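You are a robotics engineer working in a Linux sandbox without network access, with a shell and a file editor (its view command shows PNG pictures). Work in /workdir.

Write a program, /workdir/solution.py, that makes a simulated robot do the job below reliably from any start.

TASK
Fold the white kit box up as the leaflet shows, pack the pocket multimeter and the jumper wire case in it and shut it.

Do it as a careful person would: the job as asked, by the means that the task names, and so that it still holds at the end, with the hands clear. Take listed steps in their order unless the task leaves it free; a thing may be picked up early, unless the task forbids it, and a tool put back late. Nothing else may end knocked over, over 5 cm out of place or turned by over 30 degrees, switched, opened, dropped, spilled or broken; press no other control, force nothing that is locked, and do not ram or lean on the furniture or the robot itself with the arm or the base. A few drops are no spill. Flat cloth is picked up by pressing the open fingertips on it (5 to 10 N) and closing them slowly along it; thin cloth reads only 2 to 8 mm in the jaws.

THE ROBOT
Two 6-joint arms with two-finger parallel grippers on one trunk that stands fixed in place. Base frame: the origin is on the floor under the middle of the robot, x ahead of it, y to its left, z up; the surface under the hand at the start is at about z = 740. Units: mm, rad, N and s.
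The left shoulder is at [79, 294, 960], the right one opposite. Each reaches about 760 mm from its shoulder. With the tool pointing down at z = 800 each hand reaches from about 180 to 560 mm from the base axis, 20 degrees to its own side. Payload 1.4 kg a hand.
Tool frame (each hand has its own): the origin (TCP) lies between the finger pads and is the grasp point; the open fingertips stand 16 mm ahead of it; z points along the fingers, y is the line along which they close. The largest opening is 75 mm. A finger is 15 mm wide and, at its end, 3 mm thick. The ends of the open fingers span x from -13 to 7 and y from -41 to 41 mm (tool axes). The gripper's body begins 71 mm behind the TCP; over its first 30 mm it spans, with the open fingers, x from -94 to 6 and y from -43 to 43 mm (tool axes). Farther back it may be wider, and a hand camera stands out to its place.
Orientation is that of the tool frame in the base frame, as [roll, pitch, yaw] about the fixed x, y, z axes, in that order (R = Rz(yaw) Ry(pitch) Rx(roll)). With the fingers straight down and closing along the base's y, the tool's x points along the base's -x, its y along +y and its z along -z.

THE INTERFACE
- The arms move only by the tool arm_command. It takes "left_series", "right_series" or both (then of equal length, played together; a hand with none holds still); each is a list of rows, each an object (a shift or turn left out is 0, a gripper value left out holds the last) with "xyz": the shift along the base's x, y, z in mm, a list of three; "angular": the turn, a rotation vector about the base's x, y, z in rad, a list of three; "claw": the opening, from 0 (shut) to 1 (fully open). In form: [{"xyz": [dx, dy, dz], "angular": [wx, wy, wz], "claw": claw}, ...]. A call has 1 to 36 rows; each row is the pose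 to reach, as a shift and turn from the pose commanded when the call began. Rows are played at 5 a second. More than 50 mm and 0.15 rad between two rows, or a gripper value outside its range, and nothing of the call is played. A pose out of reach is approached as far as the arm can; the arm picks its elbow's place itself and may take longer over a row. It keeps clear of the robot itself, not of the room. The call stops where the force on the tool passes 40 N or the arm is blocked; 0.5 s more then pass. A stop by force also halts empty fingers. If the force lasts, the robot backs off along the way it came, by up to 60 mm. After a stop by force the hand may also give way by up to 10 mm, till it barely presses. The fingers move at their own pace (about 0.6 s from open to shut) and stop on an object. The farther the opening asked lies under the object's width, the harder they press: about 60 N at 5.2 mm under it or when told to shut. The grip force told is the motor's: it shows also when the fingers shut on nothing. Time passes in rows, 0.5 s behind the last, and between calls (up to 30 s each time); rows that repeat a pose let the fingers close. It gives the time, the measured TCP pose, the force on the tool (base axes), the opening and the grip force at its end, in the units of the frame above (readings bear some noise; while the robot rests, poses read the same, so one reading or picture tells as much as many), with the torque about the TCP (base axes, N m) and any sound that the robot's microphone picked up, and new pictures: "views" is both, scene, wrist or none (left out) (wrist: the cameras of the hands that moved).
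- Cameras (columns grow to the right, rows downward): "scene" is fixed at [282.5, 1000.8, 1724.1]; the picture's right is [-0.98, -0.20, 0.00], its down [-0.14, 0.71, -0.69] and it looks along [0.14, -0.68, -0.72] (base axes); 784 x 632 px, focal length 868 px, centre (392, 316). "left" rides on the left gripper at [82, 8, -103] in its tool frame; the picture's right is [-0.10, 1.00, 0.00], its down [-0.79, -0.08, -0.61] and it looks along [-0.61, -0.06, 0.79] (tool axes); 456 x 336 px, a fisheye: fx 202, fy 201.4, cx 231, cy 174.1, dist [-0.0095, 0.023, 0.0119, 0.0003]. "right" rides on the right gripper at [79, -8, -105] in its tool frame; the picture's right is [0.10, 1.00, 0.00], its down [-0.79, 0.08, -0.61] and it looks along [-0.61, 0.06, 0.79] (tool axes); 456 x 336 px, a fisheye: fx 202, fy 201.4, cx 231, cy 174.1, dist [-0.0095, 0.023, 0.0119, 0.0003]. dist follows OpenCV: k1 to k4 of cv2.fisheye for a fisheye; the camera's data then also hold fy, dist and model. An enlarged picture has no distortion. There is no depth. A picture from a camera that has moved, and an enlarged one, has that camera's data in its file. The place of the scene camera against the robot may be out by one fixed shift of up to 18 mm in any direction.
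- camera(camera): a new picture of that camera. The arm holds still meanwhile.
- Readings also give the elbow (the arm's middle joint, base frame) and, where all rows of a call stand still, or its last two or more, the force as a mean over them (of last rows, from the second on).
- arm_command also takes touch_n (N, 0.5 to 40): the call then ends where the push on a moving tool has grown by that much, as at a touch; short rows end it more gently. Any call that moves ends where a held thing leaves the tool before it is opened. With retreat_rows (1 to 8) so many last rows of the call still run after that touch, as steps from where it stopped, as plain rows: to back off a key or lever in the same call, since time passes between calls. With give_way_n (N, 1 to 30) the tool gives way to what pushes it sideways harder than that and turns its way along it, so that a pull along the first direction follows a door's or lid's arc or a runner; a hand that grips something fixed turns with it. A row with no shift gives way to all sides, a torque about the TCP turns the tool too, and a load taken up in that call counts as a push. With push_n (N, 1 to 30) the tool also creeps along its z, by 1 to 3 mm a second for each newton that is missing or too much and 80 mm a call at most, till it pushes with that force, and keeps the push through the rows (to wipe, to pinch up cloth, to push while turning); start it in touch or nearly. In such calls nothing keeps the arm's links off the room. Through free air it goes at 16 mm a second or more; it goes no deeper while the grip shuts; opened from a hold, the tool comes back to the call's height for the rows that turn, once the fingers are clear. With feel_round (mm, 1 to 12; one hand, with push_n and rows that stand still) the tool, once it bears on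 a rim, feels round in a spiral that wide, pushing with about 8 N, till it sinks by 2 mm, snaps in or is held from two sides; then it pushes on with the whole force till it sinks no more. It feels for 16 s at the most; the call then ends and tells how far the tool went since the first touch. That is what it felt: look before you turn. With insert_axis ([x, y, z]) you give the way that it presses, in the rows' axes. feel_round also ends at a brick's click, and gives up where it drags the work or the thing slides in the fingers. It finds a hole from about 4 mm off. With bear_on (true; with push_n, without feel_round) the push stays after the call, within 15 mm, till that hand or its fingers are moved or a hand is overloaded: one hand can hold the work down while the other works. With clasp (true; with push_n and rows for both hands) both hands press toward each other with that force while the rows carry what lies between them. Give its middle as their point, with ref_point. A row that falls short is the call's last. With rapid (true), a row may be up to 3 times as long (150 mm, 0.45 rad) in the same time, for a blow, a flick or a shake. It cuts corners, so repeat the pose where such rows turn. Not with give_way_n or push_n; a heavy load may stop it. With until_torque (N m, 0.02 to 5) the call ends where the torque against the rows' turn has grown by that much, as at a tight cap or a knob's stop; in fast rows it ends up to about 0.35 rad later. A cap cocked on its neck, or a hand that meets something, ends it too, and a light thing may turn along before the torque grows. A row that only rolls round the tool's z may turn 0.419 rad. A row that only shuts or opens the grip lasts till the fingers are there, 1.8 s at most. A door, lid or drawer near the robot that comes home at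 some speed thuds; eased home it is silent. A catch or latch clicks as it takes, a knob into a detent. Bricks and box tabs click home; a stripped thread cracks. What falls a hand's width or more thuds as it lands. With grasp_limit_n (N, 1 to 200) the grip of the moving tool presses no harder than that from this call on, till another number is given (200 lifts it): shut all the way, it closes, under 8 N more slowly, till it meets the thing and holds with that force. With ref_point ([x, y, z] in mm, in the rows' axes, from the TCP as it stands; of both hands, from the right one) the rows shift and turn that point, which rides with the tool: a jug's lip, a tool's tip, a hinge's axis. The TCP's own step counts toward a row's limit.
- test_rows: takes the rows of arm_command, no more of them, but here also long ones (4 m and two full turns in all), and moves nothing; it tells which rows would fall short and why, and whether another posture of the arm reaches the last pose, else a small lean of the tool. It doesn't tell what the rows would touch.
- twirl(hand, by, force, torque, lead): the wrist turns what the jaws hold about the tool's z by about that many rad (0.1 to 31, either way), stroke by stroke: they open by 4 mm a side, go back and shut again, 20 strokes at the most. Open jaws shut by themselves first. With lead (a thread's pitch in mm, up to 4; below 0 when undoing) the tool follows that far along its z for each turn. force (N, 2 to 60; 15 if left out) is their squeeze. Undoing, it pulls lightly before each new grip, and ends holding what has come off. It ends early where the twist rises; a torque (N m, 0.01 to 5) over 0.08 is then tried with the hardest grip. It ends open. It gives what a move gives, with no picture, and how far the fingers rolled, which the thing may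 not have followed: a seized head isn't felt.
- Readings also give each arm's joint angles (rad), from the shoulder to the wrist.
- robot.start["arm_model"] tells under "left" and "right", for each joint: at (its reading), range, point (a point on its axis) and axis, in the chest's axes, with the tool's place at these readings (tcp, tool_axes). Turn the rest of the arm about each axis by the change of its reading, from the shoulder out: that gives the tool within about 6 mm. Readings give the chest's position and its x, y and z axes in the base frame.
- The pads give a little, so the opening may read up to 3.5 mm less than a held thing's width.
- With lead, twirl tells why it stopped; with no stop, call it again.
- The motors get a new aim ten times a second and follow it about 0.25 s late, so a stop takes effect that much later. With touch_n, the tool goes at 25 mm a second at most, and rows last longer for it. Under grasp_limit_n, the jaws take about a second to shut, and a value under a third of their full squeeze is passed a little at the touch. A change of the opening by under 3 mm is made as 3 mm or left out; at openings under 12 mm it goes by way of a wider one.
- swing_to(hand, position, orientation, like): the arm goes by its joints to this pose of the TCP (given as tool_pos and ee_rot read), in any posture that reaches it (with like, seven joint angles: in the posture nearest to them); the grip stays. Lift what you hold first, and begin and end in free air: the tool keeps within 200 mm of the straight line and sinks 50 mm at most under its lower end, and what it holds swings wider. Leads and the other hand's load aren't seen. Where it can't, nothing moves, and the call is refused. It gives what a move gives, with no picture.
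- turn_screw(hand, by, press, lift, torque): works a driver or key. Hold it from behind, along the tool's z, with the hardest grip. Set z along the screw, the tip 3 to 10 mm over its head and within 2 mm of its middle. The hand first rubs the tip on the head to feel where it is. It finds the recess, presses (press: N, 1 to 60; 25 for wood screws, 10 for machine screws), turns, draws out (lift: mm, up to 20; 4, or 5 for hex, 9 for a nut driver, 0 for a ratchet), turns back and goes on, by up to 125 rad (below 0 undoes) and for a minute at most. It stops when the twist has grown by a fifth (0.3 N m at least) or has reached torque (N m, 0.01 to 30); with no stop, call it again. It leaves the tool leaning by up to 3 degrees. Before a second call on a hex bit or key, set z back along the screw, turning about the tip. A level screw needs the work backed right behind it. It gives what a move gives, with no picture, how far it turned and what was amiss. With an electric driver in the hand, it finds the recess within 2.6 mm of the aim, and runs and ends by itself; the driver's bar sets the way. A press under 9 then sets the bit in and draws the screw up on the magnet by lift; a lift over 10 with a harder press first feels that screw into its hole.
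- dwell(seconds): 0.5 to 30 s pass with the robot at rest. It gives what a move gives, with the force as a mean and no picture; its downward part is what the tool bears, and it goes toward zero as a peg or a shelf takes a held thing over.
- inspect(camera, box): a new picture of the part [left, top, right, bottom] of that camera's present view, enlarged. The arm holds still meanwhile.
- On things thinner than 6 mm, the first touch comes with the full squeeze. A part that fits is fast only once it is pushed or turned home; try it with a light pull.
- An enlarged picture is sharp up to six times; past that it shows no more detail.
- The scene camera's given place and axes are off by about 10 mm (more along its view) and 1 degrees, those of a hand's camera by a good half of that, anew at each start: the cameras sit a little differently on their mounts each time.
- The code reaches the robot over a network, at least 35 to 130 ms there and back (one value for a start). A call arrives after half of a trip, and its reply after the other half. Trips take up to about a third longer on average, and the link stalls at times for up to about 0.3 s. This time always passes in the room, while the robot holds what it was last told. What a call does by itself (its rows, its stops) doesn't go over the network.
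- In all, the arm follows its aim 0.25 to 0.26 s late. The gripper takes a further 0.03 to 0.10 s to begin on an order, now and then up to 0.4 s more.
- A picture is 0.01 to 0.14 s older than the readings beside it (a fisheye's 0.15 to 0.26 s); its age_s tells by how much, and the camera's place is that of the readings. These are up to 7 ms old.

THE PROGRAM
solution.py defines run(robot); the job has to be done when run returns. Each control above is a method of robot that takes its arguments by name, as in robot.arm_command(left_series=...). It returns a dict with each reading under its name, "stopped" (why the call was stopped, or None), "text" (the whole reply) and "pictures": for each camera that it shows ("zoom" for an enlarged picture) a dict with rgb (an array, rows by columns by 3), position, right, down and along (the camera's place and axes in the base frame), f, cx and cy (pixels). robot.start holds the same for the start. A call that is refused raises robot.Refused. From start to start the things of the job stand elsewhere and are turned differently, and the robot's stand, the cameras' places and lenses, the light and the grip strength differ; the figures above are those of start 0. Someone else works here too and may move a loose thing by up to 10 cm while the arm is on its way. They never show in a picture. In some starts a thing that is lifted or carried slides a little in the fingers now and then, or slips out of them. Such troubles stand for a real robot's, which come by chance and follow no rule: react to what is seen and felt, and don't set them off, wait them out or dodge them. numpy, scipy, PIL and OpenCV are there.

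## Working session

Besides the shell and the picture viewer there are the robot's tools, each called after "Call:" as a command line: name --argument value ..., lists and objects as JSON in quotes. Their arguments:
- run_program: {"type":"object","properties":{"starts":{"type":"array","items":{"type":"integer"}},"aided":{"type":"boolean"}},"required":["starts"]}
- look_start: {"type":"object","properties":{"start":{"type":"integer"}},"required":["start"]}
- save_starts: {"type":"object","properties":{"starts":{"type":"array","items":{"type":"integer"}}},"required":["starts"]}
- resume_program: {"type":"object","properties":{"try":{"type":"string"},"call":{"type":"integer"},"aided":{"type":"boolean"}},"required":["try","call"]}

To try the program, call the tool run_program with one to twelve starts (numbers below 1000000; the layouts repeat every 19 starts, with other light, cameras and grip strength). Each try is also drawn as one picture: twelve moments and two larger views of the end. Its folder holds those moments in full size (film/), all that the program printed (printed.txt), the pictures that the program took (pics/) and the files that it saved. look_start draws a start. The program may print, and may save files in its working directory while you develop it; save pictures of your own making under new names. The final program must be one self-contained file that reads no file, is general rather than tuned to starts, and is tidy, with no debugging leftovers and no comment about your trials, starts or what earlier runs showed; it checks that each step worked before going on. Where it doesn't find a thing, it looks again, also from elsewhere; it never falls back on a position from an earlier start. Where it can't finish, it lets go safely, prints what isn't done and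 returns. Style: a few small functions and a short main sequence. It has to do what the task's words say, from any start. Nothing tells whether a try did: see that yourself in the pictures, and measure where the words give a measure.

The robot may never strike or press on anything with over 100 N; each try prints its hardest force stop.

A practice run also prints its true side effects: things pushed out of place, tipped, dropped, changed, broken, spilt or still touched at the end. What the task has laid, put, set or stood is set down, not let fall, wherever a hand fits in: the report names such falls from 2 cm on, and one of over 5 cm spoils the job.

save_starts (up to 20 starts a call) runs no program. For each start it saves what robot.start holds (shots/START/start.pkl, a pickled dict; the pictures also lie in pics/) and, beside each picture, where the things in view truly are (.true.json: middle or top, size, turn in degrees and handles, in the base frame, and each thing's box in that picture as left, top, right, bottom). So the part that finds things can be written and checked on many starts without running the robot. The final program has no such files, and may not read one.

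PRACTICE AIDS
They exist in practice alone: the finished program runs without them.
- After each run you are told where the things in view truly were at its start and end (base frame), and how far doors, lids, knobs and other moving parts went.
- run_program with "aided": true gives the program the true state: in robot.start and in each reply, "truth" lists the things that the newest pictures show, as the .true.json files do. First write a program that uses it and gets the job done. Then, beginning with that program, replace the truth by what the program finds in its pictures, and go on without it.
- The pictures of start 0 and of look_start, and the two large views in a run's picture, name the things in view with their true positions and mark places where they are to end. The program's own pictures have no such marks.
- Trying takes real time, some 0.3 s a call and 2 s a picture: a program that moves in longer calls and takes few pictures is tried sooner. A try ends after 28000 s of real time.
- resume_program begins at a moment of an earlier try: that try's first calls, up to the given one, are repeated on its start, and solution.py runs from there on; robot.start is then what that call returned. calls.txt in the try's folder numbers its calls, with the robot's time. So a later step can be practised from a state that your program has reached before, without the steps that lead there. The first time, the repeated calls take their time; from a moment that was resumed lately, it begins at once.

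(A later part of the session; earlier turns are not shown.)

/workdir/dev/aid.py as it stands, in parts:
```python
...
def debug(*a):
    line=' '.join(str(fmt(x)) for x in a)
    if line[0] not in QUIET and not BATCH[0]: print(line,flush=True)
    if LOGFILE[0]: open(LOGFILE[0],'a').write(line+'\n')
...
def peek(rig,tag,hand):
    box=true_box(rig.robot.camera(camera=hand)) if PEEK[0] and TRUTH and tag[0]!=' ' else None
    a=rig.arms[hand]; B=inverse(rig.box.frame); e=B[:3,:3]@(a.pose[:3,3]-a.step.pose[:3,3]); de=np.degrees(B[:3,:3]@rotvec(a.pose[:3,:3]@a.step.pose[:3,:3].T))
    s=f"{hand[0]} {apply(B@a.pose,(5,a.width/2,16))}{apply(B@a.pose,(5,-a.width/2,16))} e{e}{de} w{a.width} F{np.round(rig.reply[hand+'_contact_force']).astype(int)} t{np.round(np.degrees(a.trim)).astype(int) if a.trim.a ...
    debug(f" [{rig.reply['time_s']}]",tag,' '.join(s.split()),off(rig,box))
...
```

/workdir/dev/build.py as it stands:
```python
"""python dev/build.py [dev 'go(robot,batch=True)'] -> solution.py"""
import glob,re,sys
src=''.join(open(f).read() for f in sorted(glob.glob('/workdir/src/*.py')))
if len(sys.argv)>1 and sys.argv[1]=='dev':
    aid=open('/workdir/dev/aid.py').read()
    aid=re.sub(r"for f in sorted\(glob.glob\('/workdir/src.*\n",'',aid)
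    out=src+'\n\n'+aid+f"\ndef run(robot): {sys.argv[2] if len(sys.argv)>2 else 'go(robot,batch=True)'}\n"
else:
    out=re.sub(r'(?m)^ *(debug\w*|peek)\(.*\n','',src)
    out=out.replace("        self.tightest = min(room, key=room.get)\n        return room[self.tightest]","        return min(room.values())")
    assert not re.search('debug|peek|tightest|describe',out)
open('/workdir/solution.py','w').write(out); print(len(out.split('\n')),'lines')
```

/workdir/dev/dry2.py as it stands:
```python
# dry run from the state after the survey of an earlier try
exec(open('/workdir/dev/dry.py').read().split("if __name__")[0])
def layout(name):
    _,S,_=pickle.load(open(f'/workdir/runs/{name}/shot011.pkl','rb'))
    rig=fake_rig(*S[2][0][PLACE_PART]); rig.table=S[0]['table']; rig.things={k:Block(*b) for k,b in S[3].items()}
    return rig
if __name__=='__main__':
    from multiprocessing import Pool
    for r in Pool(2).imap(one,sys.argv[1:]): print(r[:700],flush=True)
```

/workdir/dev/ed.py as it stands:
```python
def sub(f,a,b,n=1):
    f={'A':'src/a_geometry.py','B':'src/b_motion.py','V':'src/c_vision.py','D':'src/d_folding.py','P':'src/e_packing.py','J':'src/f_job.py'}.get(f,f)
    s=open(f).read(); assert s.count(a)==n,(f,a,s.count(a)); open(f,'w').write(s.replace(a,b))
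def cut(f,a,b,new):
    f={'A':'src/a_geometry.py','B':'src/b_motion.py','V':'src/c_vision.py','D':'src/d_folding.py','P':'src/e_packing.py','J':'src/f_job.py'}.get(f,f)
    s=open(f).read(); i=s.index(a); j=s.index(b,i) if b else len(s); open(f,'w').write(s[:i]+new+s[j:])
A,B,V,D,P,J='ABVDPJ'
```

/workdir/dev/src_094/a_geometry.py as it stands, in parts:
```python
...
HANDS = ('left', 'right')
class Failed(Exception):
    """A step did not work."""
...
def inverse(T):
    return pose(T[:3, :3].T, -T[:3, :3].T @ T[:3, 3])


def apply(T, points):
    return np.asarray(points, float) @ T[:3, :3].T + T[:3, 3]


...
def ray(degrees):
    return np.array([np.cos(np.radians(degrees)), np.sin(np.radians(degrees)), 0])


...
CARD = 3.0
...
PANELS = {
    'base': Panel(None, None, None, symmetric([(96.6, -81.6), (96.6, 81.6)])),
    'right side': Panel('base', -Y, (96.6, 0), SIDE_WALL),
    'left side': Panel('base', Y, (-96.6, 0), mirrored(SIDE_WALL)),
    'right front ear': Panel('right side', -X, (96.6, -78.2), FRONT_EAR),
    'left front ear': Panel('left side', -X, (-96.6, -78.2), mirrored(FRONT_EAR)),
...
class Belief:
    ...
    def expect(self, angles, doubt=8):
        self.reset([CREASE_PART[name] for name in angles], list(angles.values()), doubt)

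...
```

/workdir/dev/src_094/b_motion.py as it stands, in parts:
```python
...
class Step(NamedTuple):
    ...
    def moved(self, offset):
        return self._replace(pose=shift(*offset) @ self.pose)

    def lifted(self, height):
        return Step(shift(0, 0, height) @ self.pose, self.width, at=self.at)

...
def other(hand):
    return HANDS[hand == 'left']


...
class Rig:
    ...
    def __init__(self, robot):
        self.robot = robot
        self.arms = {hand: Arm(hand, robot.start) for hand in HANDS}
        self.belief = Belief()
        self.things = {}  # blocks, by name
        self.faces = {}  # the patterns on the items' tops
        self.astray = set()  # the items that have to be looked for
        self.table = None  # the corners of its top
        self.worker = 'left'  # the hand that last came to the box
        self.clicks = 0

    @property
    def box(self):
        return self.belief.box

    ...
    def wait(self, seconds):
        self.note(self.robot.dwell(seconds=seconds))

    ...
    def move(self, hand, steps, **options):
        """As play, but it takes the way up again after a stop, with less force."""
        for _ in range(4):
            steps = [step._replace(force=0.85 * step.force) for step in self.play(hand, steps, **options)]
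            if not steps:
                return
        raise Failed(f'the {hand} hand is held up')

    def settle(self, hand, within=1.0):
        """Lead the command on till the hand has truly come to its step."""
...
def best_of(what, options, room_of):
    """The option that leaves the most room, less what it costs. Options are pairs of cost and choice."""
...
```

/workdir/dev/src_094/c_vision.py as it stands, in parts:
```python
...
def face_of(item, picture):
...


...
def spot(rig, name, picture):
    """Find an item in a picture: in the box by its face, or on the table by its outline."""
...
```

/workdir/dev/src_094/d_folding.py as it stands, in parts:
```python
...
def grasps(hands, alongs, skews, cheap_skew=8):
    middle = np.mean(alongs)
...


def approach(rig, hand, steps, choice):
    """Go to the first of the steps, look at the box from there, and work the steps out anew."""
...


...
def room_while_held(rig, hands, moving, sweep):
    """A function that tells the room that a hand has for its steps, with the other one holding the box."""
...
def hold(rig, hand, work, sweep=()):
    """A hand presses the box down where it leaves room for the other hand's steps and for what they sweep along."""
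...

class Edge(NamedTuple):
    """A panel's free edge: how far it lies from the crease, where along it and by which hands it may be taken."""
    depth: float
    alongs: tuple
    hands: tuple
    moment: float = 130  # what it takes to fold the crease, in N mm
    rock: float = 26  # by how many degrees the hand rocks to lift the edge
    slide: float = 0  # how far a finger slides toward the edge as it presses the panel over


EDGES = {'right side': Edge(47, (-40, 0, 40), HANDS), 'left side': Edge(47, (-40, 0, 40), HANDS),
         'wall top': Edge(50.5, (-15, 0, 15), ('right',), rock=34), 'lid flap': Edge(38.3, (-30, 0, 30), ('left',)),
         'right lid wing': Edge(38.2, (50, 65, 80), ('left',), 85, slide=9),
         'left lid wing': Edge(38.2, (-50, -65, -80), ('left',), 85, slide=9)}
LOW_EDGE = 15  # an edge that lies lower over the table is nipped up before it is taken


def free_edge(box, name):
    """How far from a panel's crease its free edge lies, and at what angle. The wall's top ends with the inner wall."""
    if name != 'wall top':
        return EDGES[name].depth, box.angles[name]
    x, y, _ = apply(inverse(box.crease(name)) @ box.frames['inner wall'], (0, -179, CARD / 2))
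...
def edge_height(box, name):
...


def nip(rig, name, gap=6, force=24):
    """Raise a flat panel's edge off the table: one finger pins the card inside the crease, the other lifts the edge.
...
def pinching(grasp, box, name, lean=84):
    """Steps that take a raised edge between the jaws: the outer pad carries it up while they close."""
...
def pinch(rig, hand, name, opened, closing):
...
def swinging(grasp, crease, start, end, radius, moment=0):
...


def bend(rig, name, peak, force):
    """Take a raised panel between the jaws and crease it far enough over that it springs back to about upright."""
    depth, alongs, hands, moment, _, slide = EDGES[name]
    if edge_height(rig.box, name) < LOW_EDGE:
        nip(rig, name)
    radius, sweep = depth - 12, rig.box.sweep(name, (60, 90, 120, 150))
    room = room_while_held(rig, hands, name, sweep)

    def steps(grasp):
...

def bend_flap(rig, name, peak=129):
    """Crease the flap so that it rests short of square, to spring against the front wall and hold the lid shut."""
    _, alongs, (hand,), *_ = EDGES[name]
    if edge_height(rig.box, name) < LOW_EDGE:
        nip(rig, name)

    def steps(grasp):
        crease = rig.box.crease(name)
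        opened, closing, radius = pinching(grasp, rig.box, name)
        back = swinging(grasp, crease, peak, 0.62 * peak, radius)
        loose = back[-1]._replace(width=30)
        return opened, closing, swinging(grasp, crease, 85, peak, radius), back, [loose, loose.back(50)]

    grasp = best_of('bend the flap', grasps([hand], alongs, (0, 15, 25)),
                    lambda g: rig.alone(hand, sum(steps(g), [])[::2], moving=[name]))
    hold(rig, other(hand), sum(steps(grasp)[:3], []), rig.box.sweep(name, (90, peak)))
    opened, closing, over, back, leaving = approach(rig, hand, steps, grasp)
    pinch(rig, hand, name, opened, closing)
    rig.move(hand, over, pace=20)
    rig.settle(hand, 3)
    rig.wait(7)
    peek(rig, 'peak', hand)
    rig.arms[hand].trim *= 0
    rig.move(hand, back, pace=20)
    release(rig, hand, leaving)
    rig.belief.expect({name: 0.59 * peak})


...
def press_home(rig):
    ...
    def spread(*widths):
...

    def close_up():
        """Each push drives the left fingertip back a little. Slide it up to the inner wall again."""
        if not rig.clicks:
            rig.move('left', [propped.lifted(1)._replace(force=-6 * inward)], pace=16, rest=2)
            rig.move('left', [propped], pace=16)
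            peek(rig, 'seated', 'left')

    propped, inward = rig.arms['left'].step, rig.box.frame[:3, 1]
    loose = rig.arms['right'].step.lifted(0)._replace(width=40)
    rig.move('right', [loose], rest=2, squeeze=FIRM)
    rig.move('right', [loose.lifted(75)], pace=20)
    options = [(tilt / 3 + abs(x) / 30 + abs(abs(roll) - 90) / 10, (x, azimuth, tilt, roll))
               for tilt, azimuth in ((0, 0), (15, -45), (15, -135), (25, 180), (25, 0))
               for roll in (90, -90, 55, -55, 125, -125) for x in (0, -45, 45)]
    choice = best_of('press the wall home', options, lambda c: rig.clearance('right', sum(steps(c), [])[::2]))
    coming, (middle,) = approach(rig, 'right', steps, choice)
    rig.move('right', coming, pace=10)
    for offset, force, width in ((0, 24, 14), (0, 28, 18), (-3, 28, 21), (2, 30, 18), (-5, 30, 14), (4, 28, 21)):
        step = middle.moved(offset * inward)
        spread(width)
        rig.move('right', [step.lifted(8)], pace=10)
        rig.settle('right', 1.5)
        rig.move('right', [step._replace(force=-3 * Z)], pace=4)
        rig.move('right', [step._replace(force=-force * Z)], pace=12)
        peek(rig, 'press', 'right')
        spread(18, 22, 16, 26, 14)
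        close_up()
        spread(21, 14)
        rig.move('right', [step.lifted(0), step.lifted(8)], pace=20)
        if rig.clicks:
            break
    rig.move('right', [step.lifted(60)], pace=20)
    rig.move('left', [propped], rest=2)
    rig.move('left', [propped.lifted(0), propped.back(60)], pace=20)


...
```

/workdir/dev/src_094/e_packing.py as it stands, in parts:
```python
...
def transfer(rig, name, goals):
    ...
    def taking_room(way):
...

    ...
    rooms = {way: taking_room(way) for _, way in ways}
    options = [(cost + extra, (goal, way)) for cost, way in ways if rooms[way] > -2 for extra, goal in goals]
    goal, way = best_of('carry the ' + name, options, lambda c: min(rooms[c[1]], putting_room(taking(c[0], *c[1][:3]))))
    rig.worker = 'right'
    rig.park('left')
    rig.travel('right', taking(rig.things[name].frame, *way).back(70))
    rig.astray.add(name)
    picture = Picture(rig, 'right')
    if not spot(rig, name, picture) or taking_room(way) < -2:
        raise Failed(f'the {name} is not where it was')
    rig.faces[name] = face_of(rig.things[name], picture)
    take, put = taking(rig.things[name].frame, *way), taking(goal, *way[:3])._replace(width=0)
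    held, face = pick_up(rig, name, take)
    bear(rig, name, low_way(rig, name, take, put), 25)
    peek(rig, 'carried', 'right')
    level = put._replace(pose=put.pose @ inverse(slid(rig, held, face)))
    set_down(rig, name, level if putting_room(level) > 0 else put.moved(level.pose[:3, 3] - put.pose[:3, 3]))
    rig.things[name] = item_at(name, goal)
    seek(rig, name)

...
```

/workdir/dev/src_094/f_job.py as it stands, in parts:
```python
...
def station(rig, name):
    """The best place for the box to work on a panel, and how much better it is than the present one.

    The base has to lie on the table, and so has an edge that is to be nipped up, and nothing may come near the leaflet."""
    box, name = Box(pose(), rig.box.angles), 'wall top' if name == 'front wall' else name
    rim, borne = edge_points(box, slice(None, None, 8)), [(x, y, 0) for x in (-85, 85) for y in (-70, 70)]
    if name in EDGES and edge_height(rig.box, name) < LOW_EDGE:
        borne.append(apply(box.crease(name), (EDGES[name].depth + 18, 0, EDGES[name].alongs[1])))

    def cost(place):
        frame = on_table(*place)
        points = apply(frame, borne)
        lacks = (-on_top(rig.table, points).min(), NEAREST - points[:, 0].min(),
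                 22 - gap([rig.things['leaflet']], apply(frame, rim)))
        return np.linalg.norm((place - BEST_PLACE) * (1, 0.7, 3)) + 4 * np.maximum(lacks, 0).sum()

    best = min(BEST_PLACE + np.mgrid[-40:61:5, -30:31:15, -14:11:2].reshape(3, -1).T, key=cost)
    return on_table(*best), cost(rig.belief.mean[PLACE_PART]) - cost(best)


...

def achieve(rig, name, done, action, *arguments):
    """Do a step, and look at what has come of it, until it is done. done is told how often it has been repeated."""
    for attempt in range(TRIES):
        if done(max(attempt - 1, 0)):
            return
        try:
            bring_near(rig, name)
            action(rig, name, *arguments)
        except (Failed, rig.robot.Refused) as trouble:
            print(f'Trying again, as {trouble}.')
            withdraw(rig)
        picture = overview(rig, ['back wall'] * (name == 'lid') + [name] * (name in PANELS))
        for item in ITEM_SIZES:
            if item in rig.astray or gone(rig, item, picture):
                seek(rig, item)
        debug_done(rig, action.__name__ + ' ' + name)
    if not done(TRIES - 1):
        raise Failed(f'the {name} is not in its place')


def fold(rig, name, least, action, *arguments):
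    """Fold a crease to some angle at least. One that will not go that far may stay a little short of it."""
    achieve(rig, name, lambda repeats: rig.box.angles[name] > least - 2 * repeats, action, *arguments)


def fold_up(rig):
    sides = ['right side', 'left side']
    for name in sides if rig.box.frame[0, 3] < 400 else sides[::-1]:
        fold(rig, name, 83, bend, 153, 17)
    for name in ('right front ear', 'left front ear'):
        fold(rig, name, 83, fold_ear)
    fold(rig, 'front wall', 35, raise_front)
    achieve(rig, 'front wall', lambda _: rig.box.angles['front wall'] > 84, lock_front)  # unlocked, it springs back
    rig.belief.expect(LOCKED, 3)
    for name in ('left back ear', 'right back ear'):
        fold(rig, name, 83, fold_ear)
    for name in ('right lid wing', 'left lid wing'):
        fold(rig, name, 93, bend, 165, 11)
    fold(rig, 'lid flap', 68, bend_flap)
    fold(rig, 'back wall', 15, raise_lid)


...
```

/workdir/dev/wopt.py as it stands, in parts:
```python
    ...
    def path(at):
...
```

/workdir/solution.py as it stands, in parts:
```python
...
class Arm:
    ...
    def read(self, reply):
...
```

```bash
cd /workdir; cat > /tmp/e1.py <<'EOF'
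import sys; sys.path.insert(0,'dev')
from ed import *
cut(D,'class Edge(NamedTuple):','LOW_EDGE = 15','''class Edge(NamedTuple):
    """A panel's free edge: how far it lies from the crease, where along it and by which hands it may be taken."""
    depth: float
    alongs: tuple
    hands: tuple
    moment: float = 130  # what it takes to fold the crease, in N mm
    rock: float = 26  # by how many degrees the hand rocks to lift the edge
    press: tuple = ()  # the way on which a finger presses the panel over


# Each stage of a press: the panel's angle, the fingertip's distance from the crease, the fingers' lean and opening,
# and the force inward and downward, beyond what folds the crease.
SIDE_PRESS = ((125, 35, 123, 15, 0, 0), (141, 35, 112, 15, 0.4, 4.2), (147, 35, 101, 22, 0.9, 10.2), (153, 35, 92, 22, 1.5, 17))
WING_PRESS = ((125, 26, 123, 15, 0, 0), (141, 23, 121, 15, 1.8, 2.4), (153, 20, 106, 22, 0.7, 9), (165, 18, 92, 22, 1.2, 11))
EDGES = {'right side': Edge(47, (-40, 0, 40), HANDS, press=SIDE_PRESS),
         'left side': Edge(47, (-40, 0, 40), HANDS, press=SIDE_PRESS),
         'right lid wing': Edge(38.2, (50, 65, 80), ('left',), 85, press=WING_PRESS),
         'left lid wing': Edge(38.2, (-50, -65, -80), ('left',), 85, press=WING_PRESS),
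         'wall top': Edge(50.5, (-15, 0, 15), ('right',), rock=34),
         'lid flap': Edge(38.3, (-30, 0, 30), ('left',))}
''')
cut(D,'def bend(rig, name, peak, force):','def bend_flap','''def bend(rig, name):
    """Take a raised panel between the jaws and crease it far enough over that it springs back to about upright.

    The pressing finger may slide to the crease or off the edge. Its lead, a force inward, is set against that."""
    depth, alongs, hands, moment, _, press = EDGES[name]
    if edge_height(rig.box, name) < LOW_EDGE:
        nip(rig, name)
    peak, sweep = press[-1][0], rig.box.sweep(name, (60, 90, 120, 150))
    room = room_while_held(rig, hands, name, sweep)

    def steps(grasp):
        crease = rig.box.crease(name)

        def pressing(angle, radius, lean, width, inward=0, down=0):
            force = moment / press[0][1] * ray(angle + 90) * (angle > 120) - (inward + rig.leads[name] * (down > 0), down, 0)
            return grasp.step(crease, radius * ray(angle) + CARD / 2 * ray(angle - 90), lean, width, -1, crease[:3, :3] @ force)

        opened, closing, bitten = pinching(grasp, rig.box, name)
        down = [pressing(*stage) for stage in press]
        if press is SIDE_PRESS:
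            back = [pressing(angle, depth - 12, 92, width) for angle, width in ((140, 26), (115, 30), (0.53 * peak, 34))]
        else:
            back = [down[-1].lifted(height) for height in (0, 15, 30)]
        return opened, closing, swinging(grasp, crease, 85, 124, bitten, moment), down, back + [back[-1].back(50)]

    grasp = best_of('bend the ' + name, grasps(hands, alongs, (0, 15, 25, 35)),
                    lambda g: room(g.hand, sum(steps(g), [])[::2]))
    hand, arm = grasp.hand, rig.arms[grasp.hand]
    hold(rig, other(hand), sum(steps(grasp), [])[::2], sweep)
    opened, closing, over, down, back = approach(rig, hand, steps, grasp)
    pinch(rig, hand, name, opened, closing)
    rig.move(hand, over, pace=20)
    rig.move(hand, down[:1], pace=50, rest=1)
    peek(rig, 'in', hand)
    rig.move(hand, down[1:], pace=10)
    at_crease = apply(inverse(rig.box.crease(name)) @ arm.pose, down[-1].at)[0] > -13
    rig.leads[name] += 0.8 if at_crease else -0.8 * (press is WING_PRESS)
    debug(' lead', apply(inverse(rig.box.crease(name)) @ arm.pose, down[-1].at), rig.leads[name])
    rig.wait(7)
    peek(rig, 'peak', hand)
    arm.trim *= 0
    rig.move(hand, back, pace=14)
    rig.belief.expect({name: 0.59 * (124 if at_crease else peak),
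                       **{ear: -15 for ear, panel in PANELS.items() if panel.parent == name}})


''')
sub(B,"        self.clicks = 0\n\n    @property","        self.leads = dict.fromkeys(PANELS, 0.0)  # how much harder a finger is to push inward on each panel\n        self.clicks = 0\n\n    @property")
sub(J,"bend, 153, 17)","bend)")
sub(J,"bend, 165, 11)","bend)")
sub(J,"    if name in EDGES and edge_height(rig.box, name) < LOW_EDGE:\n        borne","    if name in EDGES:\n        borne")
sub(J,"and so has an edge that is to be nipped up, and","and so has the panel, and")
sub(J,"def achieve(rig, name, done, action, *arguments):","def achieve(rig, name, done, action):")
sub(J,"action(rig, name, *arguments)","action(rig, name)")
sub(J,"def fold(rig, name, least, action, *arguments):","def fold(rig, name, least, action):")
sub(J,"least - 2 * repeats, action, *arguments)","least - 2 * repeats, action)")
sub(P,"""    if not spot(rig, name, picture) or taking_room(way) < -2:
        raise Failed(f'the {name} is not where it was')
    rig.faces[name] = face_of(rig.things[name], picture)
""","""    if not spot(rig, name, picture):
        raise Failed(f'the {name} is not where it was')
    rig.faces[name] = face_of(rig.things[name], picture)
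    if taking_room(way) < -2:
        rig.astray.discard(name)
        raise Failed(f'the {name} has to be taken another way')
""")
cut(D,"    def close_up():","    propped, inward","""    def close_up():
        \"\"\"Each push drives the left fingertip back a little. Slide it up to the inner wall again.\"\"\"
        if not rig.clicks:
            rig.move('left', [propped.lifted(2)._replace(force=-6 * inward)], pace=16, rest=2)
            rig.move('left', [propped], pace=16)
            peek(rig, 'seated', 'left')

    def press(force):
        if not rig.clicks:
            rig.move('right', [step._replace(force=-force * Z)], pace=12)
            peek(rig, 'press', 'right')

""")
cut(D,"    for offset, force, width in","    rig.move('right', [step.lifted(60)]","""    for offset in (0, -2, 2):
        step = middle.moved(offset * inward)
        rig.move('right', [step.lifted(8)], pace=10)
        rig.settle('right', 1.5)
        rig.move('right', [step._replace(force=-3 * Z)], pace=4)
        press(24)
        spread(18, 22, 16, 26, 14)
        for width in (21, 23, 25):  # the tabs slide best under a light press, and go in under a firm one
            close_up()
            spread(21, 16)
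            press(9)
            spread(width)
            press(26)
            spread(width + 3, 14)
        rig.move('right', [step.lifted(0), step.lifted(8)], pace=20)
        if rig.clicks:
            break
""")
EOF
python /tmp/e1.py; grep -n "spot(" src/*.py; sed -n '/^def spot/,/^def gone/p' src/c_vision.py; sed -n '/^def seek/,$p' src/c_vision.py; grep -n "slide\b" src/*.py dev/aid.py | head
```

```text
src/c_vision.py:364:def spot(rig, name, picture):
src/c_vision.py:461:            if spot(rig, name, vantage(rig, 'right', target, 300)):
src/e_packing.py:97:    if not spot(rig, name, picture):
def spot(rig, name, picture):
    """Find an item in a picture: in the box by its face, or on the table by its outline."""
    frames = [rig.box.frame @ shift(0, 0, CARD) @ turn(Z, yaw) for yaw in range(0, 360, 4)]
    found = name in rig.faces and recognise(rig.things[name], rig.faces[name], picture.place(rig), frames, 90)
    if found:
        rig.things[name] = found
    return bool(found) or find_item(rig, name, [picture])


def gone(rig, name, picture):
def seek(rig, name):
    """Look for an item where it was last, and then in the box and over the rest of the table."""
    known = [rig.things[name].frame[:3, 3], rig.box.frame[:3, 3]] if name in rig.things else []
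    for target in known + [(x, y, TABLE) for x, y in ((420, -250), (540, -200), (300, -300), (400, -100), (480, -350))]:
        with contextlib.suppress(NoRoom):
            if spot(rig, name, vantage(rig, 'right', target, 300)):
                return rig.astray.discard(name)
    raise Failed(f'the {name} is not to be seen')
src/d_folding.py:244:    The pressing finger may slide to the crease or off the edge. Its lead, a force inward, is set against that."""
src/d_folding.py:516:        for width in (21, 23, 25):  # the tabs slide best under a light press, and go in under a firm one
src/f_job.py:40:    """Take the box by a standing wall and slide it along the way."""
src/f_job.py:66:    """Once a wall stands to take it by, slide the box to where it is best worked on. Items in its way go aside."""
```

```bash
cd /workdir; sed -i 's/rig.leads\[name\] += 0.8 if at_crease else -0.8 \* (press is WING_PRESS)/rig.leads[name] += 0.8 if at_crease else -0.6 * (press is WING_PRESS)/' src/d_folding.py; (OMP_NUM_THREADS=1 python dev/dry2.py 094_start52 094_start41 094_start38 094_start54 2>&1 | tail -20 | cut -c1-250)
```

```text
094_start52 (29s): aside jumper wire case@380,-300,90; aside pocket multimeter@380,-200,-90; carried 372,70,2.0; travel right 2.4 joints; plan raise the left lid wing left -80 24 -1 0.7 stand; The box is folded up, packed and shut.
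094_start41 (28s): aside jumper wire case@360,-220,-135; aside pocket multimeter@480,-220,0; carried 382,55,-2.0; carried 402,55,-8.0; The box is folded up, packed and shut.
094_start38 (25s): aside jumper wire case@380,-260,-45; aside pocket multimeter@280,-220,-45; carried 382,55,-2.0; The box is folded up, packed and shut.
094_start54 (24s): aside pocket multimeter@380,-300,-90; carried 382,55,-2.0; The box is folded up, packed and shut.
```

```bash
cd /workdir; python dev/build.py dev 'go(robot,batch=True)' && rm -rf dev/src_095 && cp -r src dev/src_095 && python -c "import ast;ast.parse(open('solution.py').read())" && wc -l solution.py
```

```text
2149 lines
2148 solution.py
```

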